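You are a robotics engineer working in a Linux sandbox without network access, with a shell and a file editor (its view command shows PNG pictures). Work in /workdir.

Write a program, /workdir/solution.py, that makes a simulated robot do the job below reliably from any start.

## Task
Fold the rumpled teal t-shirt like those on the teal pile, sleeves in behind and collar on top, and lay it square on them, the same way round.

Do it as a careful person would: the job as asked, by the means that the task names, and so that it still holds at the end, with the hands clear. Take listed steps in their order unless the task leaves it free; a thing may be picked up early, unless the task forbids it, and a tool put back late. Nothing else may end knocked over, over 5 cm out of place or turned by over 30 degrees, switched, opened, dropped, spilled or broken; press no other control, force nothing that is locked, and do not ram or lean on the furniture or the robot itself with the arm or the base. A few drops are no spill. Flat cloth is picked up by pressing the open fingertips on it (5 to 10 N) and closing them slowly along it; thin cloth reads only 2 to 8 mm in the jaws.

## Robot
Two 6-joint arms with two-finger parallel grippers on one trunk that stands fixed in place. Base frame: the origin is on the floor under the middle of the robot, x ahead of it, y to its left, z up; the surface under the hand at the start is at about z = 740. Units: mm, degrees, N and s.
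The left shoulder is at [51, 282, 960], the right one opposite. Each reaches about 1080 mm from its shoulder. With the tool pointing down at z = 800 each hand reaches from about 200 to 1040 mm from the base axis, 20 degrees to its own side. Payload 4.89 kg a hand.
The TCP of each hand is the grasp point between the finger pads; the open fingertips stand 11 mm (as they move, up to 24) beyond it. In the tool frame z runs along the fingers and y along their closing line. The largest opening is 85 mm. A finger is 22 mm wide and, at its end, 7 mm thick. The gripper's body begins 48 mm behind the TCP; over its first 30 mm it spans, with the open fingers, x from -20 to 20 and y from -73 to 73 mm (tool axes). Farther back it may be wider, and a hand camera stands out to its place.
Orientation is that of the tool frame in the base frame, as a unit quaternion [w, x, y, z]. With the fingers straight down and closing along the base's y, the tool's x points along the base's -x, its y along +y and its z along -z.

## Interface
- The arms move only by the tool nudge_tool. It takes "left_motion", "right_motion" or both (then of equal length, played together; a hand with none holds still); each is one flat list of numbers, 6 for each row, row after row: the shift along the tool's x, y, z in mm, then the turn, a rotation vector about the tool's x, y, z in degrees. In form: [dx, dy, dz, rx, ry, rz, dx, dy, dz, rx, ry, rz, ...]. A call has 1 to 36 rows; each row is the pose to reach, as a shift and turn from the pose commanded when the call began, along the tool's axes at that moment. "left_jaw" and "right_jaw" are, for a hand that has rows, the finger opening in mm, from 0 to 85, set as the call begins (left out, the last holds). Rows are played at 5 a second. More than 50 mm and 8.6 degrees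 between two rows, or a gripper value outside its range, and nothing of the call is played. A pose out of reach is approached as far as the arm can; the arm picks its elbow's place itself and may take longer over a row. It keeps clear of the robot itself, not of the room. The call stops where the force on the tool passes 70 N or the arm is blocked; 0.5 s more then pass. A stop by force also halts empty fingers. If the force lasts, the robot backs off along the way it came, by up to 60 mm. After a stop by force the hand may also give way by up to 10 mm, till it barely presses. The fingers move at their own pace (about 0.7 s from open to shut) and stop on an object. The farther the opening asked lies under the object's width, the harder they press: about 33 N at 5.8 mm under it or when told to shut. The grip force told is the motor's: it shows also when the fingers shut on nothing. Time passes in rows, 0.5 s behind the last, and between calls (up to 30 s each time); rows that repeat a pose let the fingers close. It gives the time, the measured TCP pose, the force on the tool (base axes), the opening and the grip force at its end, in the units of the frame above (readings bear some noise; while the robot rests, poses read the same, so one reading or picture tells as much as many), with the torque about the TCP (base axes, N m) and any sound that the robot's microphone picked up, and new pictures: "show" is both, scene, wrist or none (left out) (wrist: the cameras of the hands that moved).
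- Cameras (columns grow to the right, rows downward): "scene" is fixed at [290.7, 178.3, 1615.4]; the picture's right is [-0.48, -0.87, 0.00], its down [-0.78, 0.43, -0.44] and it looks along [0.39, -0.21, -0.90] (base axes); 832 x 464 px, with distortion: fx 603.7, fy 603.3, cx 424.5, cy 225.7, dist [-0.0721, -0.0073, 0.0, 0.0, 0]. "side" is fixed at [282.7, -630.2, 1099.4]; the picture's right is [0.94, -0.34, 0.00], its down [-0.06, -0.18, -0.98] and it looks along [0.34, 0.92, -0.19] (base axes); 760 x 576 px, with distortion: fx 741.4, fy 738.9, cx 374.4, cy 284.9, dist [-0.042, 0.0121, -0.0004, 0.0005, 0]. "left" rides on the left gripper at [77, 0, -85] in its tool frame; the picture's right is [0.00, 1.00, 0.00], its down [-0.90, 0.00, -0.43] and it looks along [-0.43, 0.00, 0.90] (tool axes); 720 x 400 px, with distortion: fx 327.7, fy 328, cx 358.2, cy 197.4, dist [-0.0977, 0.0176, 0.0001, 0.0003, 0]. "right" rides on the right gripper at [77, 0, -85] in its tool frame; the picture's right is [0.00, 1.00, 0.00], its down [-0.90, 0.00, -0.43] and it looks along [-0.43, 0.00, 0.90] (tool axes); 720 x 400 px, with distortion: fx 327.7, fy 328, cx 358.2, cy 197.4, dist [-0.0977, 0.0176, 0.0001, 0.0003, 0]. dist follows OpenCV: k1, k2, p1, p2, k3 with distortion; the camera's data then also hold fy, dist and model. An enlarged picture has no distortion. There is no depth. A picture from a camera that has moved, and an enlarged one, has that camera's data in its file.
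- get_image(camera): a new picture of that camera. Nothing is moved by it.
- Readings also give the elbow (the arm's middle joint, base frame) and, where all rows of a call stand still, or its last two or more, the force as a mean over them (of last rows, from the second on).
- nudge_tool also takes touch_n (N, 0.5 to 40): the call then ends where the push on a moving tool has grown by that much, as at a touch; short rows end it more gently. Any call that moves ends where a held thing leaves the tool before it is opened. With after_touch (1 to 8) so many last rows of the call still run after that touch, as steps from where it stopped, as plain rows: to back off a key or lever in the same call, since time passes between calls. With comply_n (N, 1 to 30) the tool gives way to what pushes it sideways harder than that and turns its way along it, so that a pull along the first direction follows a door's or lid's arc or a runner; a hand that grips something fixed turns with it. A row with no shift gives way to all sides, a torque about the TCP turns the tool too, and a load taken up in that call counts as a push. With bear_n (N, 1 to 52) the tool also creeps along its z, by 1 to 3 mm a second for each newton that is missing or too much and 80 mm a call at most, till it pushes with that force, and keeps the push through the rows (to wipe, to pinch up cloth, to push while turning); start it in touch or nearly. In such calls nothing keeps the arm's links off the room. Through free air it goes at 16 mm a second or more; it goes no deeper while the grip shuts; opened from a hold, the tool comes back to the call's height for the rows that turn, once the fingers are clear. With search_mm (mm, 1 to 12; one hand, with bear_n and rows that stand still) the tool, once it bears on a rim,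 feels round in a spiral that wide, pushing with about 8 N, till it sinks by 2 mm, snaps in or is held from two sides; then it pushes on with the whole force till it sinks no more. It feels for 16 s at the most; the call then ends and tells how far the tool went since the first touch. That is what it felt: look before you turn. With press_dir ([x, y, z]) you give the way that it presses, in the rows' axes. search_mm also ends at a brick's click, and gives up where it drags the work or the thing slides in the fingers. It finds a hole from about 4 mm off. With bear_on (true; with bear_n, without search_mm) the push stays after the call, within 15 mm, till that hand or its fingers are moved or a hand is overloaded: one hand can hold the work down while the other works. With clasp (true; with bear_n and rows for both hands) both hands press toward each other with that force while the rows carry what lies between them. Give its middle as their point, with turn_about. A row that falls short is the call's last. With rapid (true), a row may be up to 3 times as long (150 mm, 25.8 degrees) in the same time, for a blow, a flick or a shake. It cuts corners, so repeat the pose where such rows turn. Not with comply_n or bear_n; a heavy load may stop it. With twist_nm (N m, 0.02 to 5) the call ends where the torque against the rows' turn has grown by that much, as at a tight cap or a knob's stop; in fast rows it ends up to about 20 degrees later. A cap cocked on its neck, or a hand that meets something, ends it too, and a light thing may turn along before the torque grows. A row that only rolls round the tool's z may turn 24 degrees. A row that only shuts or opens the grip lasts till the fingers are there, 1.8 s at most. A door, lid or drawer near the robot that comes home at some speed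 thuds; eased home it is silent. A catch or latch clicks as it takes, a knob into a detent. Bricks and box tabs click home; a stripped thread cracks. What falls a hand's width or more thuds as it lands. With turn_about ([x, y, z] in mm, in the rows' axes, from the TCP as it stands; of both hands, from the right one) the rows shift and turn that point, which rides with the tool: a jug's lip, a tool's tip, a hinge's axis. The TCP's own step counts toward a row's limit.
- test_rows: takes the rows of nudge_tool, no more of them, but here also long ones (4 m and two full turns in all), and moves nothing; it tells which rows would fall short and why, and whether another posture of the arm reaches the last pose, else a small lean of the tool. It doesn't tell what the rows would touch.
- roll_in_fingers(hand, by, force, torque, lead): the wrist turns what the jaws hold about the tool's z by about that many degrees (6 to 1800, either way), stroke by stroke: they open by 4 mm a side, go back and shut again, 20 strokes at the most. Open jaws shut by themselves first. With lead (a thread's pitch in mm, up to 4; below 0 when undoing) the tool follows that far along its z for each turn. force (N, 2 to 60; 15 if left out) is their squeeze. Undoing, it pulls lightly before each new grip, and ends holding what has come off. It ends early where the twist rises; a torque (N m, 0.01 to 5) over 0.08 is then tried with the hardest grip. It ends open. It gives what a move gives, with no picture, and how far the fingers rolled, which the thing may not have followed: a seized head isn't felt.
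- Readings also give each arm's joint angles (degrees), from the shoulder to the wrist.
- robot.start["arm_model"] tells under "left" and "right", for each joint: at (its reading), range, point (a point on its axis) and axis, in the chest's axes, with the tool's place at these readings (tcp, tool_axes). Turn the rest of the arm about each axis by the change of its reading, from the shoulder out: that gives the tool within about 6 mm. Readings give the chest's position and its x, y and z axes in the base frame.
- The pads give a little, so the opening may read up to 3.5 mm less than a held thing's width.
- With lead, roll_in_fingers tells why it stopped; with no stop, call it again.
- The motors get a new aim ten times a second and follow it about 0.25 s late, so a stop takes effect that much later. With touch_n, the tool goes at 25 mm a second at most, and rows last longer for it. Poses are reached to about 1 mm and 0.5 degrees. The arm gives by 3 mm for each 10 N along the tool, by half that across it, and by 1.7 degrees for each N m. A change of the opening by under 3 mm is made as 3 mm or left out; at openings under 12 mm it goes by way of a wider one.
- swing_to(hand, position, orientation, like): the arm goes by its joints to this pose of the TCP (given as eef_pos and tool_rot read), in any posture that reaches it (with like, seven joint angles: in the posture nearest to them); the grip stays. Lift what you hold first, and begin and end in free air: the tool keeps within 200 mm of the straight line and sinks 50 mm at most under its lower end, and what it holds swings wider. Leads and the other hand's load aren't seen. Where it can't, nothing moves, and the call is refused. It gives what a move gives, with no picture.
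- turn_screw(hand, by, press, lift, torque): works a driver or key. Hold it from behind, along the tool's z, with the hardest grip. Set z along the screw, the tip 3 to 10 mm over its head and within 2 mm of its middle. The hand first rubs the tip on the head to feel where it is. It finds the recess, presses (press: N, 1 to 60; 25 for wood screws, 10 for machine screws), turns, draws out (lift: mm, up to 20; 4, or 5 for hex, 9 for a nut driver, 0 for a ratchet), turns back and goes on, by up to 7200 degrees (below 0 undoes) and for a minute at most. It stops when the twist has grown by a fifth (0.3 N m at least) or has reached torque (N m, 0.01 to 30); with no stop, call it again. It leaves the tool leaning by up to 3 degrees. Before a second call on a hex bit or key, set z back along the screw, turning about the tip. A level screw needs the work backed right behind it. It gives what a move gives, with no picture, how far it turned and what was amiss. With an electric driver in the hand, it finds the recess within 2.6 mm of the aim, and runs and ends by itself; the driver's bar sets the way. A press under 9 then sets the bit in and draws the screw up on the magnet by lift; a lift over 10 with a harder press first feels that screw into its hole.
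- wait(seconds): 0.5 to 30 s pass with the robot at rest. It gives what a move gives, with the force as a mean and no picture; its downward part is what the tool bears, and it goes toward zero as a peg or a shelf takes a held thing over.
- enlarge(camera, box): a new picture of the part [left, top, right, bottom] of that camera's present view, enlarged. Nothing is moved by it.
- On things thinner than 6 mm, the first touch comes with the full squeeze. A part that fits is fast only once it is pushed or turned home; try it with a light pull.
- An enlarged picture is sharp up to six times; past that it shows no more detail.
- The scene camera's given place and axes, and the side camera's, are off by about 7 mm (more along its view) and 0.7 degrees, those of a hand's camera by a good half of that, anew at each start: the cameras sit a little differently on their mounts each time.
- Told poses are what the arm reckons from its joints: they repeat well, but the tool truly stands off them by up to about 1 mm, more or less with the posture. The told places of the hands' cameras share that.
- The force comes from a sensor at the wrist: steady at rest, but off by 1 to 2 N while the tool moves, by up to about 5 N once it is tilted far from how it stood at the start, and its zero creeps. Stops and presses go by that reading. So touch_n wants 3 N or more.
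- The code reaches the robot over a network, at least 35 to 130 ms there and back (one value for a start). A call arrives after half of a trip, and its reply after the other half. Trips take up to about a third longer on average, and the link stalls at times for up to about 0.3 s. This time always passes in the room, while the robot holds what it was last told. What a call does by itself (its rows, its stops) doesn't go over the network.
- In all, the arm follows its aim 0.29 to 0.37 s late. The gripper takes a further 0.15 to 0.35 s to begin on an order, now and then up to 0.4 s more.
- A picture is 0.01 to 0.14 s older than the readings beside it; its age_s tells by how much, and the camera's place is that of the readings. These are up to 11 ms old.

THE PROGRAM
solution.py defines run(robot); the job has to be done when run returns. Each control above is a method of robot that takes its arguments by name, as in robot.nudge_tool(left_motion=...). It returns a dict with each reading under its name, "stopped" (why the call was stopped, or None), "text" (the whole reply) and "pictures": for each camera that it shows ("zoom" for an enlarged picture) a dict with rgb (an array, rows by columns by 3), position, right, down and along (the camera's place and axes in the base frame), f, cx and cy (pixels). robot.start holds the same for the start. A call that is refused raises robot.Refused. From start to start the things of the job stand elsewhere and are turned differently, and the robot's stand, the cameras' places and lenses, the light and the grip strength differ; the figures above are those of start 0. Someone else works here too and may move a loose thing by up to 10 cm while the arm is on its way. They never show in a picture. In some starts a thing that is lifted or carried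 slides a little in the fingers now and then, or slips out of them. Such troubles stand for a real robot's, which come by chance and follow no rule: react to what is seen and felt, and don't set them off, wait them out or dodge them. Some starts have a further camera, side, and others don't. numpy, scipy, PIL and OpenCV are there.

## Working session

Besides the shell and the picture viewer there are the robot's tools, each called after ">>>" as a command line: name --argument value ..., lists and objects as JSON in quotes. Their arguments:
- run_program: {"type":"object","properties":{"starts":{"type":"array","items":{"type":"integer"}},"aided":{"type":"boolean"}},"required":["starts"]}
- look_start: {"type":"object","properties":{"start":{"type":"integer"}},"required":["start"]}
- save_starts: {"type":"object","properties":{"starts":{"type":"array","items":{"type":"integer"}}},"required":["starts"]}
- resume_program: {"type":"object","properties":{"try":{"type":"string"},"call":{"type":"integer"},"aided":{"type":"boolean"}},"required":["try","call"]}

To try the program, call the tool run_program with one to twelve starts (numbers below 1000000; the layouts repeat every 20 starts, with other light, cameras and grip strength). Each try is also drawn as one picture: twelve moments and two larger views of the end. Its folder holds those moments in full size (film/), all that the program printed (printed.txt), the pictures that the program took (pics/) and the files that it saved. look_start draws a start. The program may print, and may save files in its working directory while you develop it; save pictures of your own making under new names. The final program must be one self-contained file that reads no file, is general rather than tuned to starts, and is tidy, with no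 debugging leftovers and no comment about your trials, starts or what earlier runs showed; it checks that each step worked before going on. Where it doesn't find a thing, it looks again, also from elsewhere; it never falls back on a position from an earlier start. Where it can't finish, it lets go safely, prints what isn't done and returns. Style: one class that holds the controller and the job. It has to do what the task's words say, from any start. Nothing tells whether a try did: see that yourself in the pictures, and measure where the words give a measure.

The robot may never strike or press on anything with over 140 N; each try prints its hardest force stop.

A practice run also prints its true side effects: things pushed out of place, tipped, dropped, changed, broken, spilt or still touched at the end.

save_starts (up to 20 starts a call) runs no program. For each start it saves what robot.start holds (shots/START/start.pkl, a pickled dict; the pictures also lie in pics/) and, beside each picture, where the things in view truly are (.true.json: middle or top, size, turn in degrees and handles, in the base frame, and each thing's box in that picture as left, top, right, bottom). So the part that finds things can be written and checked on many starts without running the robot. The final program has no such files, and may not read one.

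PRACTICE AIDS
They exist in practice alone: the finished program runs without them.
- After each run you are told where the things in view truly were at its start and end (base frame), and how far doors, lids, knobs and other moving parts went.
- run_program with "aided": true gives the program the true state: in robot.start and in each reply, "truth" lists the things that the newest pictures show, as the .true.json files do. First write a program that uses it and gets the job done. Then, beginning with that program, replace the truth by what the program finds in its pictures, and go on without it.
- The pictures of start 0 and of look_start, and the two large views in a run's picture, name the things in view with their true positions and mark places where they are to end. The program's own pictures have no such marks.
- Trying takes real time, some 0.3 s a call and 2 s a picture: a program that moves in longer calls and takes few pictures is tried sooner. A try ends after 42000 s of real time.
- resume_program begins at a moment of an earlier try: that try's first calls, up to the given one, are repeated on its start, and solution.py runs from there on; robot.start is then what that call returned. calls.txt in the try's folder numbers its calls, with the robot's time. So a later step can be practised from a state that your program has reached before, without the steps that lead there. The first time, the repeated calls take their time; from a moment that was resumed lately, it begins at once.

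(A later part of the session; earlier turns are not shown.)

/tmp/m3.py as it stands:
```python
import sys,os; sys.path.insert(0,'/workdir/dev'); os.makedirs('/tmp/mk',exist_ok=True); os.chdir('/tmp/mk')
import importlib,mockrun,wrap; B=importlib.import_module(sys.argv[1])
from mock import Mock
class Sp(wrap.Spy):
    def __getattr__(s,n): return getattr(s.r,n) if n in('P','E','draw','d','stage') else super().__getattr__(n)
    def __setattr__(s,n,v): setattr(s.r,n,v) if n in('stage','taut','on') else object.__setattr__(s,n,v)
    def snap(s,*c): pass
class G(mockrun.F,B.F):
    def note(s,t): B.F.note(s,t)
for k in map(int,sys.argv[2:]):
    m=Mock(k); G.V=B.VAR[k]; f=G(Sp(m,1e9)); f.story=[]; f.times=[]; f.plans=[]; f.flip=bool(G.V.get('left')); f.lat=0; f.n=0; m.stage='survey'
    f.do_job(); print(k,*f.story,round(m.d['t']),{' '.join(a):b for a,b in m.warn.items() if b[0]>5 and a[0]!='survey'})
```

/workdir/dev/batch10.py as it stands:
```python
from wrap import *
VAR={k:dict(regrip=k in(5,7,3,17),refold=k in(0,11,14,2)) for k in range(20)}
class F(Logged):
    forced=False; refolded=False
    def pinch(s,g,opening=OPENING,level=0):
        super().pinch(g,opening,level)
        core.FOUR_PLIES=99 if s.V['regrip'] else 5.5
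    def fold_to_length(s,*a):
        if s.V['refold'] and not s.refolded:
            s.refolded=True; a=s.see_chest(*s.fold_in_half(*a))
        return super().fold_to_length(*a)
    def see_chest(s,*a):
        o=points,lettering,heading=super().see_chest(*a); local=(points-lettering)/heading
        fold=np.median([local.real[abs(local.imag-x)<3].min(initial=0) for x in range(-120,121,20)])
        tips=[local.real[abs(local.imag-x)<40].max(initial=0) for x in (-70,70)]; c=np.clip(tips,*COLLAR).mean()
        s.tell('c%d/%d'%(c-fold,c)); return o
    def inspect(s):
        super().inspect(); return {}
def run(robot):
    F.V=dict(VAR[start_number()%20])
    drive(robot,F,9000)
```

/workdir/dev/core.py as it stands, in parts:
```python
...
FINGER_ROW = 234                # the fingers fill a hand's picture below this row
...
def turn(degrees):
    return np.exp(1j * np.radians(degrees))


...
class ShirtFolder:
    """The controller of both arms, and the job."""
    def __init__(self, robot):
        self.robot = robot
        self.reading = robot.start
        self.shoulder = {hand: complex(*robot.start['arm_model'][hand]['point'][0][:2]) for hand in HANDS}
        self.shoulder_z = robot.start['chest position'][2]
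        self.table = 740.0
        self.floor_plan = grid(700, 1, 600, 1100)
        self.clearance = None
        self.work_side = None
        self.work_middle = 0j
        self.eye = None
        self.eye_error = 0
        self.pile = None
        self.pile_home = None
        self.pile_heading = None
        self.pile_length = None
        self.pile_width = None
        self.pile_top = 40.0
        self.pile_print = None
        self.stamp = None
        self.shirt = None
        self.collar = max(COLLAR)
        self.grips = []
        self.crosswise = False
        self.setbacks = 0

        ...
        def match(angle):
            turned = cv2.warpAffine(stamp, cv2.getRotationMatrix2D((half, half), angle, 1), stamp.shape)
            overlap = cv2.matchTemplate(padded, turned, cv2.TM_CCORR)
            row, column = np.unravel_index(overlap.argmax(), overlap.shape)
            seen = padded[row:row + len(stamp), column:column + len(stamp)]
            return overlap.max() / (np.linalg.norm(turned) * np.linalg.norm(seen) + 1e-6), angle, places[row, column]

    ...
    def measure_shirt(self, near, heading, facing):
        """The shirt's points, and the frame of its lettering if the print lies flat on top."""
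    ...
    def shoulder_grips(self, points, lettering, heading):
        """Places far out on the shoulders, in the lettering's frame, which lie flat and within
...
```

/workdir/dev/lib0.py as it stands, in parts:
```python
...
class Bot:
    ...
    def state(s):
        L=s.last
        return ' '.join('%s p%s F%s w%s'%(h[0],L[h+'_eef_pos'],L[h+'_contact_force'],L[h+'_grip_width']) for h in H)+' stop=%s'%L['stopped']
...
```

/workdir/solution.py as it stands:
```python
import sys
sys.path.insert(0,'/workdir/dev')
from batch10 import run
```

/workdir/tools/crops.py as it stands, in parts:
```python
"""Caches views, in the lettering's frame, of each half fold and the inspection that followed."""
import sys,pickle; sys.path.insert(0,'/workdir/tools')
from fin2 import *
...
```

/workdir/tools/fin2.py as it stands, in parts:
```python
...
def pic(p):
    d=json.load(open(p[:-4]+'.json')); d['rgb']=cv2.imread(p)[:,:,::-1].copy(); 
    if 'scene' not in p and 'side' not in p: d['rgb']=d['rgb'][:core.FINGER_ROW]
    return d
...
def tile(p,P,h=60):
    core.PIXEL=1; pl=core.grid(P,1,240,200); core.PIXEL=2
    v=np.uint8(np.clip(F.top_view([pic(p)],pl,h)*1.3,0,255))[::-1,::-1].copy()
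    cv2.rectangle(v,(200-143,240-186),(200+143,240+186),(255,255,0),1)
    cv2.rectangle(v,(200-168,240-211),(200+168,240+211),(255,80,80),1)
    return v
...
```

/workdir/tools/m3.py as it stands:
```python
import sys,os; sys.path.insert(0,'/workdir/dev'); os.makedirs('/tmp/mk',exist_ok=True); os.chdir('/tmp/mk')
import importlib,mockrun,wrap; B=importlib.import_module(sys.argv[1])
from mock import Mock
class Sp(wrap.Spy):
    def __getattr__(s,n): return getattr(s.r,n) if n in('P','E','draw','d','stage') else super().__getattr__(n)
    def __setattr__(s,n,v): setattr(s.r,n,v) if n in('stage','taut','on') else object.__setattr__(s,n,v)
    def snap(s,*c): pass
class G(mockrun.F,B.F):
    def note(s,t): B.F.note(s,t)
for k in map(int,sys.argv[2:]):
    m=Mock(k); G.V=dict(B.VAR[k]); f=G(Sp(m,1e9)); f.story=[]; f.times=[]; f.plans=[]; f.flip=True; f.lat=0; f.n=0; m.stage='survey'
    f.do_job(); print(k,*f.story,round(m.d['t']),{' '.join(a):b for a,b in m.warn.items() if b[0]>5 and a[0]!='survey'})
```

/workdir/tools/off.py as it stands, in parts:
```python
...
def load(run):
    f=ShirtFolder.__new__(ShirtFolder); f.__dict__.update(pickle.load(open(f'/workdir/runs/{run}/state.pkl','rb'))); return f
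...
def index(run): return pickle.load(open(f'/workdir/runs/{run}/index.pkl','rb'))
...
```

```bash
cd /workdir; sed -i 's/a=s.see_chest(\*s.fold_in_half(\*a))/a=s.see_chest(*s.fold_in_half(s.shoulder_grips(*a),*a[1:]))/' dev/batch10.py; (timeout 560 python3 tools/m3.py batch10 0 11 3 14 2 > /tmp/m1.txt 2>&1 &) ; timeout 560 python3 tools/m3.py batch9 1 10 6 > /tmp/m2.txt 2>&1; sleep 20; cat /tmp/m1.txt /tmp/m2.txt | cut -c1-600
```

```text
The shirt lies folded on the pile.
0 heap tail T780 T718 hem T499 down half T386 c360/244 half T386 c360/244 L360/244 pile w7.0/7.0 flaws0.3/0.5/0.1/-0.1/0.3/0.5 198 {'half arms7-0': (10, -182, -500, 377, 177, -596, 377)}
The shirt lies folded on the pile.
11 heap tail T780 T718 hem T499 down half T387 c360/242 half T387 c360/242 L360/242 slide-190 c360/242 pile w7.0/7.0 flaws0.3/0.4/0.1/-0.0/0.3/0.6 slide187 225 {}
The shirt lies folded on the pile.
3 heap tail T780 T718 hem T499 down half T387 c360/244 L360/244 slide-190 c359/243 pile w7.0/7.0 w7.0/7.0 flaws0.3/0.4/0.2/-0.1/0.4/0.5 slide187 207 {}
The shirt lies folded on the pile.
14 heap tail T780 T718 hem T502 down half T387 c359/243 half T386 c358/243 L358/243 slide-75 c358/243 pile w7.0/7.0 flaws0.3/0.4/0.0/-0.1/0.3/0.3 slide73 220 {}
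The shirt lies folded on the pile.
2 heap tail T780 T718 hem T499 down half T386 c360/244 half T386 c360/244 L360/244 pile w7.0/7.0 flaws0.3/0.5/0.0/-0.2/0.3/0.5 191 {'end left near': (18, -127, -99, 61, -60, -859, 420)}
Beginning again: again
The shirt lies folded on the pile.
1 heap tail T780 T718 hem T499 down half T387 L358/242 slide-265 pile w7.0/7.0 flaws0.3/0.4/0.2/-0.1/0.3/0.5 slide262 frompile tail T780 T718 hem T499 down half T386 L357/242 slide-260 pile w7.0/7.0 flaws0.3/0.4/0.2/-0.1/0.3/0.5 slide257 395 {}
Beginning again: again
The shirt lies folded on the pile.
10 heap tail T781 T718 hem T499 down half T387 L358/243 slide-25 pile w7.0/7.0 flaws0.3/0.4/0.1/-0.1/0.3/0.7 slide21 frompile tail T781 T718 hem T502 down half T386 L360/244 pile w7.0/7.0 flaws0.3/0.4/0.0/-0.2/0.4/0.5 358 {'slide left wall': (7, -3, 194, 81, -409, -858, 420)}
Beginning again: again
The shirt lies folded on the pile.
6 heap tail T780 T718 hem T502 down half T386 L359/243 slide-110 pile w7.0/7.0 flaws0.3/0.5/0.1/-0.0/0.4/0.5 slide107 frompile tail T781 T718 hem T502 down half T386 L358/242 slide-110 pile w7.0/7.0 flaws0.3/0.4/0.0/-0.1/0.3/0.4 slide108 382 {}
```

```bash
cd /workdir; cat > /tmp/g.py <<'E'
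import sys,pickle,re,glob; sys.path.insert(0,'/workdir/dev')
from core import *
for d in sorted(glob.glob('/workdir/runs/016*')):
    st=pickle.load(open(d+'/state.pkl','rb')); idx=pickle.load(open(d+'/index.pkl','rb')); f=ShirtFolder.__new__(ShirtFolder); f.__dict__.update(st)
    L=open(d+'/log.txt').read().split('\n'); old={}
    for i,l in enumerate(L):
        m=re.match(r'\[(\d+)\|.* grip (\(.*\))',l)
        if m: old.setdefault(int(m[1]),[]).append(m[2])
    for n,g in old.items():
        m=[re.match(r'\[%d\|.* match (\(.*\)) (\S+)'%n,l) for l in L]; m=[x for x in m if x][-1]; l,h=complex(m[1]),turn(float(m[2]))
        name,_,_,p=[i for i in idx if int(i[0][1:4])==n][-1]; p=dict(p,rgb=cv2.imread(d+'/'+name)[:FINGER_ROW,:,::-1].copy())
        f.look=lambda *a,**k:[p]
        pts,fr=f.measure_shirt(l+60*h,h,1); o=f.shoulder_grips(pts,*fr)
        print(d[-3:],n,g,o and {k:complex(np.round(v)) for k,v in o.items()})
E
python3 /tmp/g.py; python3 -m pyflakes dev/core.py 2>/dev/null; awk 'length>140' dev/core.py | wc -l; grep -n -i "trial\|start [0-9]\|earlier\|debug" dev/core.py
```

```text
220 84 ['(197+192j)', '(198-192j)'] {'left': (197+192j), 'right': (195-192j)}
220 101 ['(191+192j)', '(175-192j)'] {'left': (189+192j), 'right': (179-192j)}
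221 85 ['(174+192j)', '(187-192j)'] {'left': (171+192j), 'right': (185-192j)}
222 84 ['(204+192j)', '(204-180j)'] {'left': (205+192j), 'right': (207-176j)}
222 101 ['(205+192j)', '(209-192j)'] {'left': (207+192j), 'right': (205-192j)}
223 85 ['(192+192j)', '(196-192j)'] {'left': (193+192j), 'right': (195-192j)}
223 103 ['(186+192j)', '(172-192j)'] {'left': (197+164j), 'right': (181-164j)}
224 84 ['(188+192j)', '(193-192j)'] {'left': (189+192j), 'right': (193-192j)}
225 143 ['(188+192j)', '(199-192j)'] {'left': (187+192j), 'right': (199-192j)}
225 161 ['(195+192j)', '(193-192j)'] {'left': (197+192j), 'right': (193-192j)}
226 84 ['(194+192j)', '(196-192j)'] {'left': (193+192j), 'right': (197-192j)}
227 87 ['(198+192j)', '(195-192j)'] {'left': (197+192j), 'right': (197-192j)}
230 85 ['(189+192j)', '(198-192j)'] {'left': (189+192j), 'right': (195-192j)}
231 86 ['(198+176j)', '(194-192j)'] {'left': (201+172j), 'right': (193-192j)}
231 103 ['(195+180j)', '(195-192j)'] {'left': (216+156j), 'right': (204-156j)}
234 86 ['(197+192j)', '(203-192j)'] {'left': (195+192j), 'right': (205-192j)}
234 103 ['(196+192j)', '(202-192j)'] {'left': (199+180j), 'right': (203-180j)}
237 88 ['(193+192j)', '(203-192j)'] {'left': (195+192j), 'right': (201-192j)}
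0
```

```bash
cd /workdir; cp dev/core.py dev/core_b11.py; cp dev/core.py solution.py; python3 -c "import ast;ast.parse(open('solution.py').read())"
```

```text
(no output)
```

>>> run_program --starts '[200,201,202,203,204,205,206,207,208,209,210,211]'

```text
start 200: the program ran to its end; ended at 194 s after 93 calls; force stops 0; side effects: none; picture: runs/017_start200/film.png
truly, at the start (base frame, mm): teal t-shirt middle [675.0, -2.0, 779.0], its own corners (two of the hem, then the upper outer ends) [[587.0, 97.0, 742.0], [644.0, 37.0, 742.0], [631.0, -55.0, 741.0], [664.0, 143.0, 741.0]], the middle of its top edge [776.0, -69.0, 742.0], 14% lying open; folded teal t-shirt middle [650.0, 386.0, 769.0], turned -89.0 degrees; orange remover bottle middle [730.0, -470.0, 790.0], turned -90.0 degrees; folded teal t-shirt middle [656.0, 378.0, 749.0], turned -91.0 degrees; green tape roll middle [662.0, -505.0, 749.0], turned -90.0 degrees; yellow cloth middle [528.0, -504.0, 762.0], its own corners [[473.0, -500.0, 741.0], [504.0, -613.0, 741.0], [477.0, -513.0, 794.0], [563.0, -360.0, 741.0]], 26% lying open; red dust blower middle [650.0, -595.0, 800.0], turned -90.0 degrees; blue spray bottle middle [730.0, -600.0, 799.0], turned -90.0 degrees
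truly, at the end (base frame, mm): teal t-shirt middle [642.0, 383.0, 792.0], its own corners (two of the hem, then the upper outer ends) [[750.0, 373.0, 781.0], [705.0, 272.0, 797.0], [696.0, 435.0, 790.0], [718.0, 326.0, 781.0]], the middle of its top edge [828.0, 377.0, 781.0], 29% lying open; yellow cloth middle [528.0, -504.0, 762.0], its own corners [[473.0, -500.0, 741.0], [504.0, -613.0, 741.0], [477.0, -513.0, 794.0], [563.0, -360.0, 741.0]], 26% lying open
Setback: stopped in row 2 (left hand): the held thing left the tool; the commanded pose is now the measured one
The shirt lies folded on the pile.

start 201: the program ran to its end; ended at 246 s after 111 calls; force stops 0; side effects: none; picture: runs/017_start201/film.png
truly, at the start (base frame, mm): teal t-shirt middle [564.0, 389.0, 779.0], its own corners (two of the hem, then the upper outer ends) [[443.0, 443.0, 742.0], [519.0, 412.0, 742.0], [546.0, 322.0, 741.0], [494.0, 517.0, 741.0]], the middle of its top edge [684.0, 370.0, 742.0], 14% lying open; orange remover bottle middle [680.0, -120.0, 790.0], turned -90.0 degrees; yellow cloth middle [478.0, -154.0, 762.0], its own corners [[423.0, -150.0, 741.0], [454.0, -263.0, 741.0], [427.0, -163.0, 794.0], [513.0, -9.0, 741.0]], 26% lying open; green tape roll middle [612.0, -155.0, 749.0], turned -90.0 degrees; red dust blower middle [600.0, -245.0, 800.0], turned -90.0 degrees; blue spray bottle middle [680.0, -250.0, 799.0], turned -90.0 degrees; folded teal t-shirt middle [600.0, 736.0, 769.0], turned -89.0 degrees; folded teal t-shirt middle [606.0, 728.0, 749.0], turned -91.0 degrees
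truly, at the end (base frame, mm): teal t-shirt middle [581.0, 736.0, 791.0], its own corners (two of the hem, then the upper outer ends) [[681.0, 751.0, 783.0], [699.0, 669.0, 794.0], [663.0, 795.0, 790.0], [623.0, 684.0, 780.0]], the middle of its top edge [774.0, 736.0, 781.0], 29% lying open; red dust blower middle [600.0, -245.0, 800.0], turned -90.0 degrees
Setback: stopped in row 2 (left hand): the held thing left the tool; the commanded pose is now the measured one
The shirt lies folded on the pile.

start 202: the program ran to its end; ended at 712 s after 355 calls; force stops 0; side effects: none; picture: runs/017_start202/film.png
truly, at the start (base frame, mm): teal t-shirt middle [393.0, -30.0, 779.0], its own corners (two of the hem, then the upper outer ends) [[285.0, 47.0, 742.0], [354.0, 2.0, 742.0], [362.0, -92.0, 741.0], [350.0, 109.0, 741.0]], the middle of its top edge [506.0, -72.0, 742.0], 14% lying open; folded teal t-shirt middle [450.0, 386.0, 769.0], turned -89.0 degrees; folded teal t-shirt middle [456.0, 378.0, 749.0], turned -91.0 degrees; orange remover bottle middle [530.0, -470.0, 790.0], turned -90.0 degrees
truly, at the end (base frame, mm): teal t-shirt middle [428.0, 388.0, 791.0], its own corners (two of the hem, then the upper outer ends) [[576.0, 437.0, 781.0], [555.0, 354.0, 789.0], [479.0, 436.0, 789.0], [476.0, 338.0, 780.0]], the middle of its top edge [600.0, 393.0, 781.0], 28% lying open; red dust blower middle [450.0, -595.0, 800.0], turned -90.0 degrees; folded teal t-shirt middle [450.0, 386.0, 769.0], turned -89.0 degrees; yellow cloth middle [328.0, -503.0, 761.0], its own corners [[273.0, -499.0, 741.0], [304.0, -613.0, 741.0], [277.0, -513.0, 794.0], [359.0, -358.0, 741.0]], 26% lying open; orange remover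 bottle middle [530.0, -470.0, 790.0], turned -90.0 degrees; blue spray bottle middle [530.0, -600.0, 799.0], turned -90.0 degrees; folded teal t-shirt middle [456.0, 378.0, 749.0], turned -91.0 degrees; green tape roll middle [462.0, -505.0, 749.0], turned -90.0 degrees
Setback: the shirt did not open out
Beginning again: the shirt did not open out
Setback: stopped in row 4 (left hand): the held thing left the tool; the commanded pose is now the measured one
The shirt lies folded on the pile.

start 203: the program ran to its end; ended at 636 s after 295 calls; force stops 0; side effects: none; picture: runs/017_start203/film.png
truly, at the start (base frame, mm): teal t-shirt middle [743.0, 203.0, 779.0], its own corners (two of the hem, then the upper outer ends) [[616.0, 242.0, 742.0], [696.0, 220.0, 742.0], [733.0, 135.0, 741.0], [659.0, 321.0, 741.0]], the middle of its top edge [864.0, 199.0, 742.0], 14% lying open; folded teal t-shirt middle [750.0, 586.0, 769.0], turned -89.0 degrees; folded teal t-shirt middle [756.0, 578.0, 749.0], turned -91.0 degrees
truly, at the end (base frame, mm): teal t-shirt middle [732.0, 559.0, 793.0], its own corners (two of the hem, then the upper outer ends) [[884.0, 652.0, 781.0], [813.0, 485.0, 786.0], [695.0, 500.0, 787.0], [775.0, 522.0, 780.0]], the middle of its top edge [904.0, 572.0, 782.0], 29% lying open
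Beginning again: its print is creased or hidden
The shirt lies folded on the pile.

start 204: the program ran to its end; ended at 202 s after 94 calls; force stops 0; side effects: none; picture: runs/017_start204/film.png
truly, at the start (base frame, mm): teal t-shirt middle [526.0, 4.0, 779.0], its own corners (two of the hem, then the upper outer ends) [[439.0, 105.0, 742.0], [495.0, 44.0, 742.0], [480.0, -48.0, 741.0], [518.0, 149.0, 741.0]], the middle of its top edge [626.0, -65.0, 742.0], 14% lying open; folded teal t-shirt middle [550.0, 386.0, 769.0], turned -89.0 degrees; folded teal t-shirt middle [556.0, 378.0, 749.0], turned -91.0 degrees; orange remover bottle middle [630.0, -470.0, 790.0], turned -90.0 degrees; green tape roll middle [562.0, -505.0, 749.0], turned -90.0 degrees
truly, at the end (base frame, mm): teal t-shirt middle [532.0, 379.0, 791.0], its own corners (two of the hem, then the upper outer ends) [[638.0, 371.0, 781.0], [661.0, 309.0, 788.0], [532.0, 342.0, 796.0], [599.0, 316.0, 780.0]], the middle of its top edge [720.0, 376.0, 781.0], 29% lying open; yellow cloth middle [428.0, -504.0, 762.0], its own corners [[373.0, -500.0, 741.0], [404.0, -613.0, 741.0], [377.0, -513.0, 794.0], [463.0, -359.0, 741.0]], 26% lying open; red dust blower middle [550.0, -595.0, 800.0], turned -90.0 degrees; folded teal t-shirt middle [550.0, 386.0, 769.0], turned -89.0 degrees; folded teal t-shirt middle [556.0, 378.0, 749.0], turned -91.0 degrees; green tape roll middle [562.0, -505.0, 749.0], turned -90.0 degrees
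The shirt lies folded on the pile.

start 205: the program ran to its end; ended at 198 s after 96 calls; force stops 0; side effects: none; picture: runs/017_start205/film.png
truly, at the start (base frame, mm): teal t-shirt middle [593.0, -7.0, 779.0], its own corners (two of the hem, then the upper outer ends) [[461.0, 0.0, 742.0], [543.0, -2.0, 742.0], [600.0, -76.0, 741.0], [482.0, 87.0, 741.0]], the middle of its top edge [712.0, 17.0, 742.0], 14% lying open; folded teal t-shirt middle [650.0, 386.0, 769.0], turned -89.0 degrees; folded teal t-shirt middle [656.0, 378.0, 749.0], turned -91.0 degrees; orange remover bottle middle [730.0, -470.0, 790.0], turned -90.0 degrees; yellow cloth middle [528.0, -504.0, 762.0], its own corners [[473.0, -500.0, 741.0], [504.0, -613.0, 741.0], [477.0, -513.0, 794.0], [563.0, -360.0, 741.0]], 26% lying open
truly, at the end (base frame, mm): teal t-shirt middle [636.0, 383.0, 792.0], its own corners (two of the hem, then the upper outer ends) [[759.0, 404.0, 781.0], [739.0, 324.0, 791.0], [671.0, 342.0, 802.0], [684.0, 334.0, 780.0]], the middle of its top edge [819.0, 401.0, 781.0], 28% lying open; yellow cloth middle [528.0, -504.0, 762.0], its own corners [[473.0, -500.0, 741.0], [504.0, -613.0, 741.0], [477.0, -513.0, 794.0], [563.0, -360.0, 741.0]], 26% lying open
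The shirt lies folded on the pile.

start 206: the program ran to its end; ended at 682 s after 331 calls; force stops 0; side effects: none; picture: runs/017_start206/film.png
truly, at the start (base frame, mm): teal t-shirt middle [604.0, 124.0, 779.0], its own corners (two of the hem, then the upper outer ends) [[478.0, 164.0, 742.0], [557.0, 142.0, 742.0], [593.0, 56.0, 741.0], [521.0, 243.0, 741.0]], the middle of its top edge [725.0, 118.0, 742.0], 14% lying open; yellow cloth middle [578.0, -354.0, 762.0], its own corners [[523.0, -350.0, 741.0], [554.0, -463.0, 741.0], [527.0, -364.0, 794.0], [613.0, -210.0, 741.0]], 26% lying open; orange remover bottle middle [780.0, -320.0, 790.0], turned -90.0 degrees; folded teal t-shirt middle [700.0, 536.0, 769.0], turned -89.0 degrees; green tape roll middle [712.0, -355.0, 749.0], turned -90.0 degrees; folded teal t-shirt middle [706.0, 528.0, 749.0], turned -91.0 degrees
truly, at the end (base frame, mm): teal t-shirt middle [684.0, 523.0, 793.0], its own corners (two of the hem, then the upper outer ends) [[797.0, 544.0, 782.0], [816.0, 470.0, 786.0], [693.0, 437.0, 797.0], [736.0, 468.0, 781.0]], the middle of its top edge [870.0, 532.0, 781.0], 27% lying open; yellow cloth middle [572.0, -349.0, 759.0], its own corners [[522.0, -350.0, 741.0], [554.0, -463.0, 741.0], [525.0, -369.0, 788.0], [580.0, -201.0, 742.0]], 26% lying open
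Setback: the print does not lie flat
Beginning again: the print does not lie flat
The shirt lies folded on the pile.

start 207: the program ran to its end; ended at 400 s after 190 calls; force stops 0; side effects: none; picture: runs/017_start207/film.png
truly, at the start (base frame, mm): teal t-shirt middle [582.0, -16.0, 779.0], its own corners (two of the hem, then the upper outer ends) [[453.0, 16.0, 742.0], [534.0, -1.0, 742.0], [575.0, -85.0, 741.0], [491.0, 97.0, 741.0]], the middle of its top edge [703.0, -14.0, 742.0], 14% lying open; folded teal t-shirt middle [650.0, 386.0, 769.0], turned -89.0 degrees; folded teal t-shirt middle [656.0, 378.0, 749.0], turned -91.0 degrees; yellow cloth middle [528.0, -504.0, 762.0], its own corners [[473.0, -500.0, 741.0], [504.0, -613.0, 741.0], [477.0, -513.0, 794.0], [563.0, -360.0, 741.0]], 26% lying open
truly, at the end (base frame, mm): teal t-shirt middle [627.0, 381.0, 792.0], its own corners (two of the hem, then the upper outer ends) [[763.0, 390.0, 781.0], [710.0, 312.0, 787.0], [631.0, 287.0, 788.0], [664.0, 335.0, 787.0]], the middle of its top edge [807.0, 396.0, 781.0], 28% lying open; yellow cloth middle [527.0, -503.0, 761.0], its own corners [[473.0, -500.0, 741.0], [504.0, -613.0, 741.0], [477.0, -513.0, 793.0], [547.0, -357.0, 743.0]], 26% lying open
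Beginning again: its print is creased or hidden
The shirt lies folded on the pile.

start 208: the program ran to its end; ended at 202 s after 98 calls; force stops 0; side effects: none; picture: runs/017_start208/film.png
truly, at the start (base frame, mm): teal t-shirt middle [603.0, -21.0, 779.0], its own corners (two of the hem, then the upper outer ends) [[510.0, 73.0, 742.0], [570.0, 16.0, 742.0], [561.0, -77.0, 741.0], [585.0, 123.0, 741.0]], the middle of its top edge [708.0, -83.0, 742.0], 14% lying open; folded teal t-shirt middle [650.0, 386.0, 769.0], turned -89.0 degrees; folded teal t-shirt middle [656.0, 378.0, 749.0], turned -91.0 degrees
truly, at the end (base frame, mm): teal t-shirt middle [632.0, 385.0, 792.0], its own corners (two of the hem, then the upper outer ends) [[741.0, 421.0, 785.0], [690.0, 293.0, 793.0], [696.0, 447.0, 801.0], [690.0, 329.0, 781.0]], the middle of its top edge [813.0, 381.0, 781.0], 28% lying open; yellow cloth middle [528.0, -504.0, 762.0], its own corners [[473.0, -500.0, 741.0], [504.0, -613.0, 741.0], [477.0, -513.0, 794.0], [563.0, -360.0, 741.0]], 26% lying open
The shirt lies folded on the pile.

start 209: the program ran to its end; ended at 204 s after 98 calls; force stops 0; side effects: none; picture: runs/017_start209/film.png
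truly, at the start (base frame, mm): teal t-shirt middle [652.0, -17.0, 779.0], its own corners (two of the hem, then the upper outer ends) [[564.0, 82.0, 742.0], [621.0, 22.0, 742.0], [607.0, -70.0, 741.0], [641.0, 128.0, 741.0]], the middle of its top edge [753.0, -84.0, 742.0], 14% lying open; orange remover bottle middle [730.0, -470.0, 790.0], turned -90.0 degrees; folded teal t-shirt middle [650.0, 386.0, 769.0], turned -89.0 degrees; folded teal t-shirt middle [656.0, 378.0, 749.0], turned -91.0 degrees; green tape roll middle [662.0, -505.0, 749.0], turned -90.0 degrees; yellow cloth middle [528.0, -504.0, 762.0], its own corners [[473.0, -500.0, 741.0], [504.0, -613.0, 741.0], [477.0, -513.0, 794.0], [563.0, -360.0, 741.0]], 26% lying open
truly, at the end (base frame, mm): teal t-shirt middle [635.0, 383.0, 791.0], its own corners (two of the hem, then the upper outer ends) [[744.0, 382.0, 782.0], [750.0, 315.0, 784.0], [720.0, 441.0, 789.0], [706.0, 320.0, 780.0]], the middle of its top edge [819.0, 393.0, 781.0], 29% lying open; yellow cloth middle [528.0, -504.0, 762.0], its own corners [[473.0, -500.0, 741.0], [504.0, -613.0, 741.0], [477.0, -513.0, 794.0], [563.0, -359.0, 741.0]], 26% lying open
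The shirt lies folded on the pile.

start 210: the program ran to its end; ended at 205 s after 97 calls; force stops 0; side effects: none; picture: runs/017_start210/film.png
truly, at the start (base frame, mm): teal t-shirt middle [718.0, -34.0, 779.0], its own corners (two of the hem, then the upper outer ends) [[596.0, 17.0, 742.0], [673.0, -13.0, 742.0], [700.0, -102.0, 741.0], [646.0, 92.0, 741.0]], the middle of its top edge [838.0, -52.0, 742.0], 14% lying open; folded teal t-shirt middle [800.0, 386.0, 769.0], turned -89.0 degrees; folded teal t-shirt middle [806.0, 378.0, 749.0], turned -91.0 degrees
truly, at the end (base frame, mm): teal t-shirt middle [775.0, 381.0, 793.0], its own corners (two of the hem, then the upper outer ends) [[863.0, 347.0, 786.0], [839.0, 272.0, 785.0], [844.0, 433.0, 790.0], [857.0, 311.0, 780.0]], the middle of its top edge [965.0, 388.0, 781.0], 28% lying open
The shirt lies folded on the pile.

start 211: the program ran to its end; ended at 679 s after 331 calls; force stops 0; side effects: none; picture: runs/017_start211/film.png
truly, at the start (base frame, mm): teal t-shirt middle [694.0, 240.0, 779.0], its own corners (two of the hem, then the upper outer ends) [[576.0, 300.0, 742.0], [651.0, 265.0, 742.0], [672.0, 174.0, 741.0], [632.0, 371.0, 741.0]], the middle of its top edge [813.0, 214.0, 742.0], 14% lying open; yellow cloth middle [628.0, -304.0, 762.0], its own corners [[573.0, -300.0, 741.0], [604.0, -413.0, 741.0], [577.0, -314.0, 794.0], [663.0, -160.0, 741.0]], 26% lying open; folded teal t-shirt middle [750.0, 586.0, 769.0], turned -89.0 degrees; folded teal t-shirt middle [756.0, 578.0, 749.0], turned -91.0 degrees; green tape roll middle [762.0, -305.0, 749.0], turned -90.0 degrees; orange remover bottle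 middle [830.0, -270.0, 790.0], turned -90.0 degrees
truly, at the end (base frame, mm): teal t-shirt middle [845.0, 164.0, 761.0], its own corners (two of the hem, then the upper outer ends) [[688.0, -1.0, 742.0], [858.0, -15.0, 760.0], [1047.0, 311.0, 752.0], [722.0, 172.0, 772.0]], the middle of its top edge [850.0, 231.0, 751.0], 33% lying open
Setback: the left hand holds no cloth
Beginning again: the left hand holds no cloth
Setback: the left hand holds no cloth
Beginning again: the left hand holds no cloth
Setback: the shirt did not open out
Not done: the shirt did not open out
```

```bash
cd /workdir; python3 tools/fin2.py 017; python3 tools/offline.py 017 2>&1 | cut -c1-170
```

```text
200 pile 364x288 
     118 half 76deg L373 c259 over 112 span 234 pile 648,384 1.5 | off 17,4 ang -3.0 sc 0.94 0.6/0.6/0.7/0.5/0.4/0.6
201 pile 364x288 
     131 half 77deg L364 c254 over 99 span 236 pile 606,485 -0.0 | off -4,-4 ang 2.0 sc 0.94 0.7/0.2/0.4/0.3/0.8/0.6
202 pile 360x286 
     403 half 75deg L355 c262 over 107 span 220 pile 442,380 1.0 | off 2,-4 ang 2.0 sc 0.98 0.2/0.2/0.4/0.1/0.6/0.4
203 pile 356x282 
     136 half 77deg L361 c260 over 105 span 228 pile 742,401 -0.3 | off 14,-2 ang -2.0 sc 0.90 1.1/0.5/0.4/0.1/0.7/0.5 
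     333 half 96deg L352 c238 over 90 span 234 pile 738,395 -1.8 | off 4,-6 ang 2.0 sc 0.93 0.8/0.4/0.4/0.5/0.7/0.5
204 pile 358x284 
     120 half 56deg L368 c262 over 107 span 233 pile 551,388 1.2 | off 3,-0 ang -1.0 sc 0.96 0.5/0.1/0.2/0.5/0.8/0.5
205 pile 356x282 
     121 half 75deg L358 c260 over 105 span 224 pile 650,383 1.5 | off 8,2 ang 0.5 sc 0.95 0.5/0.3/0.1/0.0/0.5/0.4
206 pile 360x284 
     369 half 75deg L348 c255 over 100 span 220 pile 696,437 2.5 | off 5,-6 ang 0.5 sc 0.95 0.6/0.4/0.1/0.4/0.8/0.5
207 pile 354x282 
     123 half 77deg L350 c253 over 98 span 224 pile 641,385 0.2 | off 4,-4 ang 1.0 sc 0.90 1.1/0.2/0.2/0.3/0.7/0.5 
     227 half 77deg L346 c259 over 104 span 214 pile 641,385 0.7 | off 2,-2 ang -1.5 sc 0.97 0.4/0.1/0.3/0.3/0.7/0.5
208 pile 360x286 
     122 half 77deg L365 c248 over 107 span 231 pile 644,381 -0.2 | off 8,2 ang -0.5 sc 0.97 0.4/0.3/0.1/0.4/0.7/0.4
209 pile 360x286 
     123 half 76deg L376 c260 over 117 span 232 pile 644,381 1.2 | off 14,-0 ang 1.5 sc 0.97 0.4/0.5/0.3/0.5/0.8/0.5
210 pile 358x284 
     123 half 77deg L373 c258 over 111 span 234 pile 795,389 1.5 | off 9,0 ang -2.0 sc 0.95 0.5/0.3/0.4/0.4/0.8/0.4
211 pile 360x286
```

View /workdir/view/a.png

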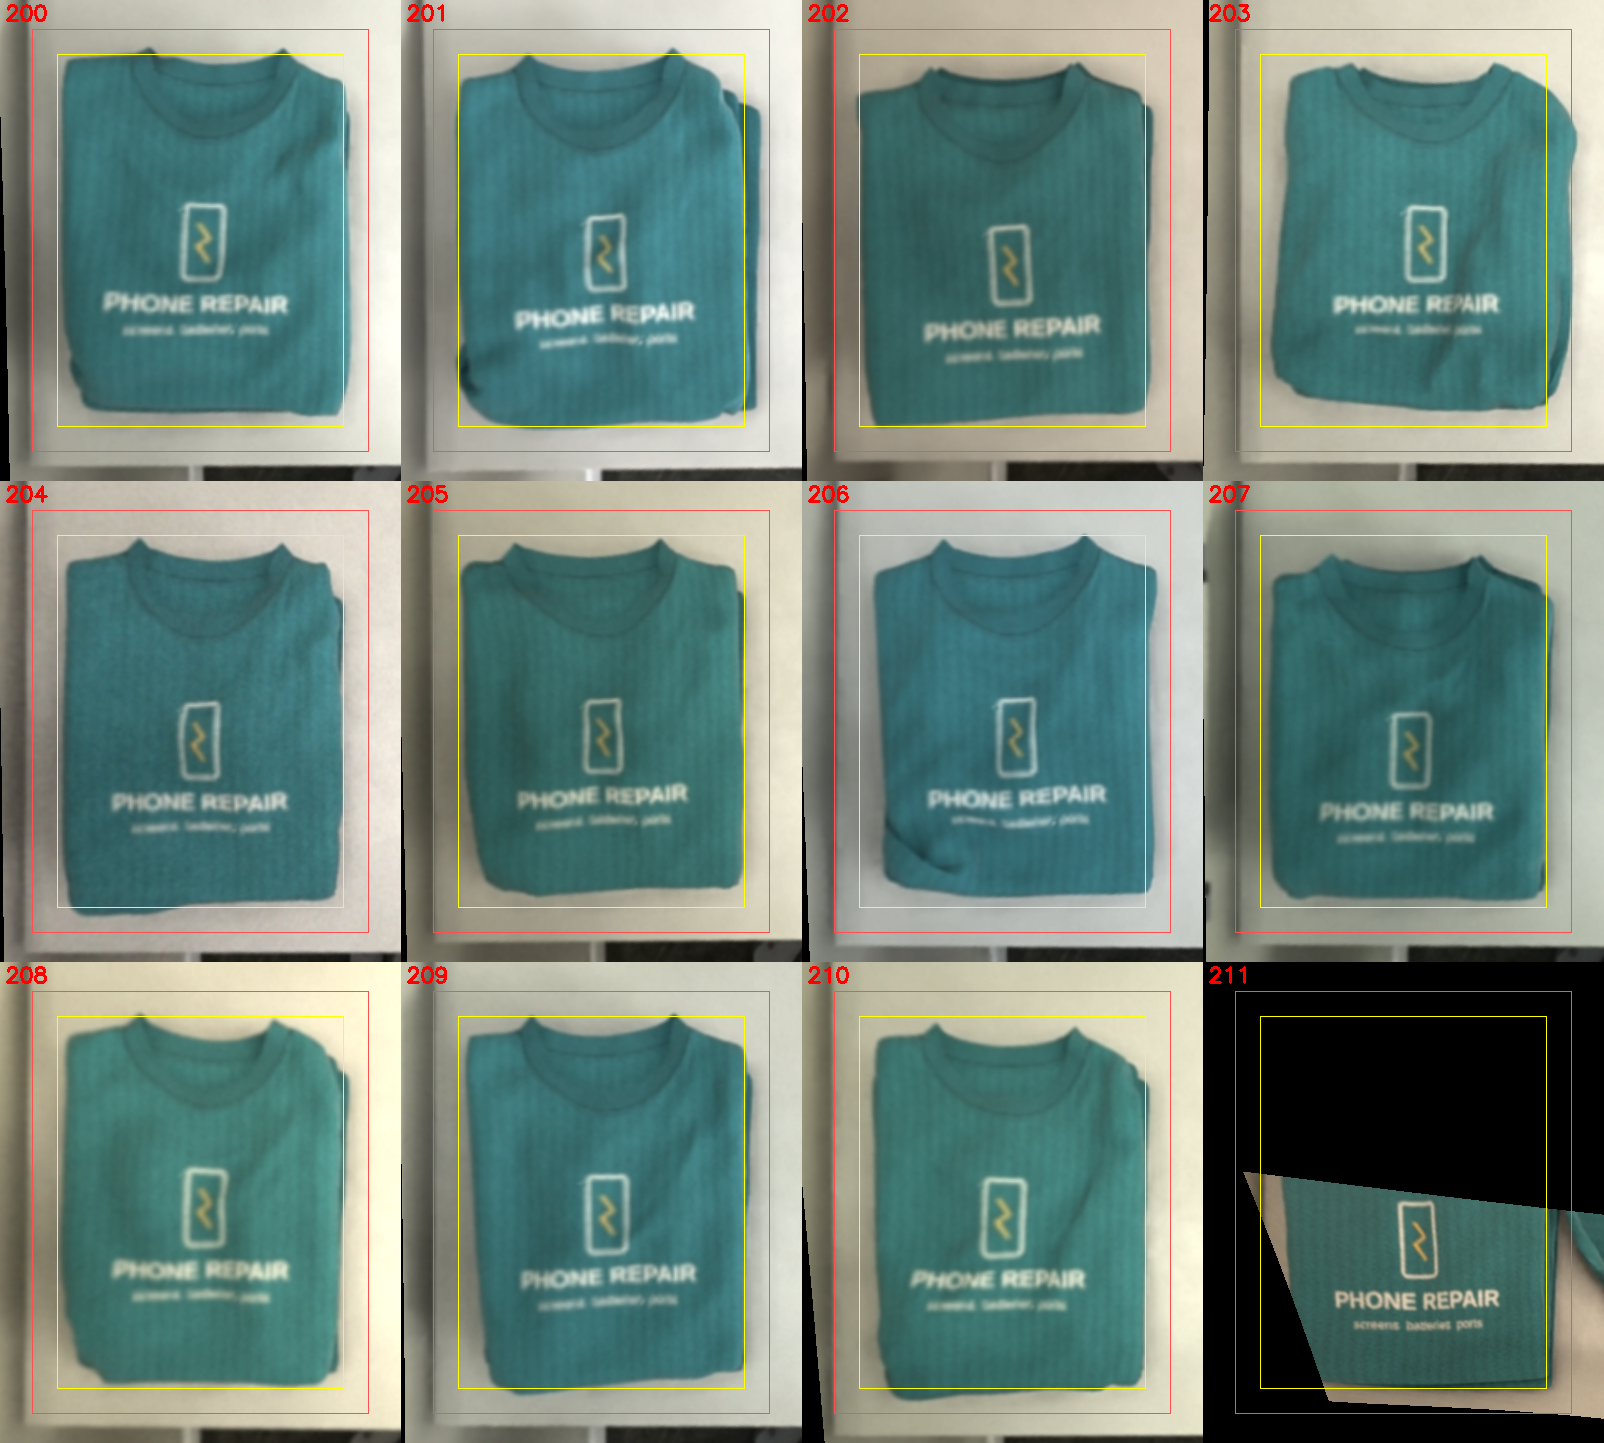

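View /workdir/runs/017_start203/film.png

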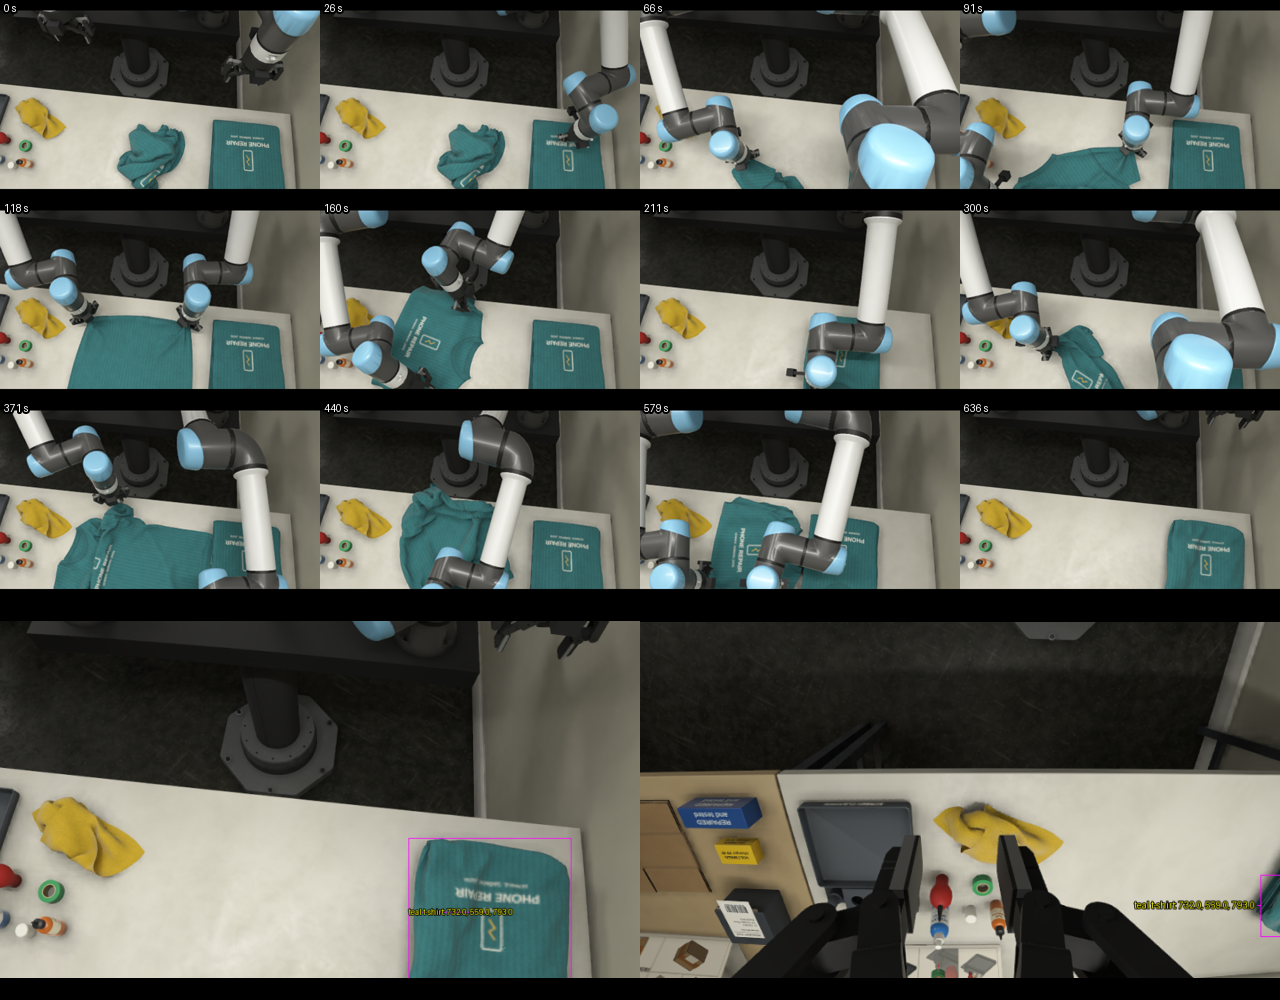

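View /workdir/runs/017_start211/film.png

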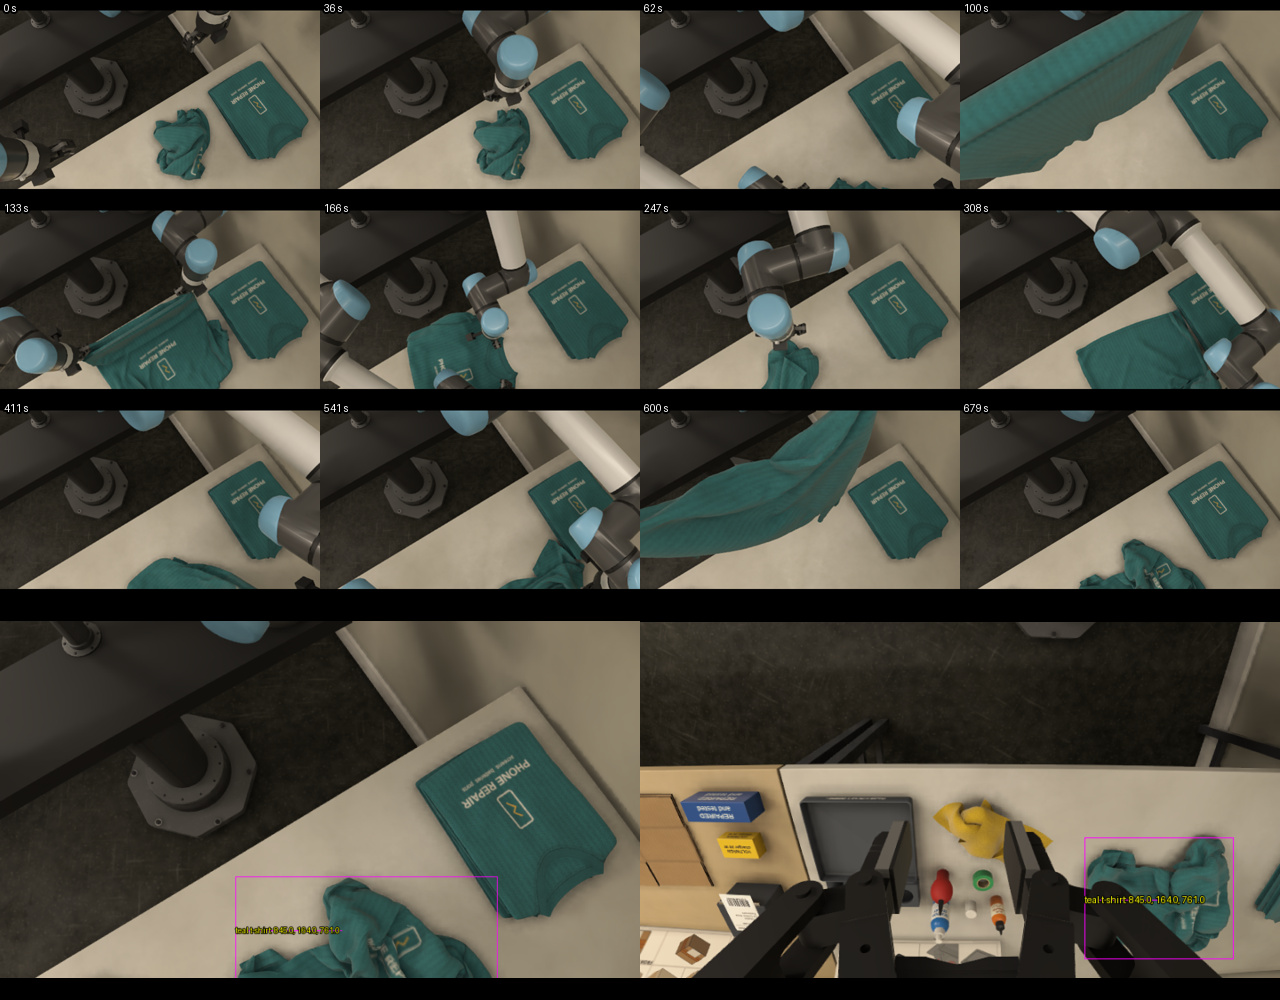

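```bash
cd /workdir; ls runs/017_start211 runs/017_start211/film; cut -c1-170 runs/017_start211/calls.txt | sed -n 60,135p
```

```text
runs/017_start211:
calls.txt
film
film.png
pics
printed.txt
solution.py

runs/017_start211/film:
00_0s.png
01_36s.png
02_62s.png
03_100s.png
04_133s.png
05_166s.png
06_247s.png
07_308s.png
08_411s.png
09_541s.png
10_600s.png
11_679s.png
60 120.7 s nudge_tool
61 122.4 s nudge_tool
62 125.8 s nudge_tool
63 125.9 s get_image
64 129.5 s nudge_tool
65 132.9 s nudge_tool
66 134.8 s nudge_tool
67 136.9 s nudge_tool
68 136.9 s get_image
69 140.1 s nudge_tool
70 141.4 s nudge_tool
71 142.4 s nudge_tool
72 144.6 s nudge_tool
73 148.3 s nudge_tool
74 149.4 s nudge_tool
75 150.5 s nudge_tool
76 151.5 s nudge_tool
77 156.5 s nudge_tool
78 158.9 s nudge_tool
79 161.4 s nudge_tool
80 161.5 s get_image
81 164.3 s nudge_tool
82 165.7 s nudge_tool
83 166.7 s nudge_tool
84 168.6 s nudge_tool
85 171.9 s nudge_tool
86 172.9 s nudge_tool
87 173.9 s nudge_tool
88 179.1 s nudge_tool
89 181.3 s nudge_tool
90 183.9 s nudge_tool
91 183.9 s get_image
92 186.6 s nudge_tool
93 187.9 s nudge_tool
94 189.8 s nudge_tool
95 192.8 s nudge_tool
96 194.8 s nudge_tool
97 199.2 s nudge_tool
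98 201.3 s nudge_tool
99 203.7 s nudge_tool
100 203.7 s get_image
101 205.7 s nudge_tool
102 207.7 s nudge_tool
103 209.5 s nudge_tool
104 210.9 s nudge_tool
105 211.8 s nudge_tool
106 217.6 s nudge_tool
107 222.2 s nudge_tool
108 226.1 s nudge_tool
109 228.1 s nudge_tool
110 232.7 s nudge_tool
111 236.4 s nudge_tool
112 238.4 s nudge_tool
113 239.6 s nudge_tool
114 242.7 s nudge_tool
115 244.8 s nudge_tool
116 246.8 s nudge_tool
117 248.0 s nudge_tool
118 249.3 s nudge_tool
119 250.9 s nudge_tool
120 254.3 s nudge_tool
121 257.3 s nudge_tool
122 259.3 s nudge_tool
123 261.4 s nudge_tool
124 262.6 s nudge_tool
125 263.9 s nudge_tool
126 269.7 s nudge_tool
127 273.5 s nudge_tool
128 274.7 s nudge_tool
129 275.8 s nudge_tool
130 277.0 s nudge_tool
131 277.9 s nudge_tool
132 281.7 s nudge_tool
133 283.5 s nudge_tool
134 285.5 s nudge_tool
135 287.7 s nudge_tool
```

```bash
cd /workdir; ls runs/017_start203/pics/*.png | tail -8; ls runs/017_start211/pics/*.png | xargs -n1 basename | tr '\n' ' '; cat > /tmp/v.py <<'E'
import sys; sys.path.insert(0,'/workdir/tools')
from fin2 import *
ps=sorted(glob.glob('/workdir/runs/017_start203/pics/*_left.png'))[-5:]
T=[]
for p in ps:
    q=pic(p); P=750+(586j if q['position'][1]>380 else 400j); print(p[-12:],np.round(q['position']))
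    v=tile(p,P); cv2.putText(v,p[-12:-4],(5,20),0,0.6,(255,0,0),2); T.append(v)
cv2.imwrite('/workdir/view/a.png',np.hstack(T)[:,:,::-1])
E
python3 /tmp/v.py
```

```text
runs/017_start203/pics/288_scene.png
runs/017_start203/pics/291_left.png
runs/017_start203/pics/303_left.png
runs/017_start203/pics/305_left.png
runs/017_start203/pics/312_left.png
runs/017_start203/pics/314_left.png
runs/017_start203/pics/333_left.png
runs/017_start203/pics/340_left.png
000_left.png 000_right.png 000_scene.png 000_side.png 001_left.png 001_right.png 002_left.png 002_right.png 003_left.png 003_right.png 006_left.png 017_left.png 020_left.png 022_left.png 024_left.png 033_right.png 034_right.png 051_left.png 052_left.png 070_right.png 072_left.png 072_right.png 083_scene.png 089_left.png 104_left.png 117_left.png 128_left.png 130_right.png 138_left.png 142_left.png 146_left.png 153_right.png 154_right.png 167_left.png 169_left.png 169_right.png 181_right.png 183_left.png 183_right.png 192_scene.png 197_left.png 208_left.png 210_left.png 218_right.png 222_right.png 226_left.png 234_right.png 235_right.png 247_left.png 249_left.png 249_right.png 261_right.png 263_left.png 263_right.png 272_scene.png 277_left.png 279_left.png 286_right.png 287_right.png 298_left.png 300_left.png 300_right.png 314_right.png 316_left.png 316_right.png 328_left.png 330_left.png 330_right.png 343_left.png 345_left.png 345_right.png 356_left.png 358_left.png 358_right.png 370_left.png 372_left.png 372_right.png 305_left.png [ 602.  585. 1361.]
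312_left.png [ 602.  403. 1362.]
314_left.png [ 538.   26. 1361.]
333_left.png [ 705.  255. 1359.]
340_left.png [ 712.  427. 1362.]
```

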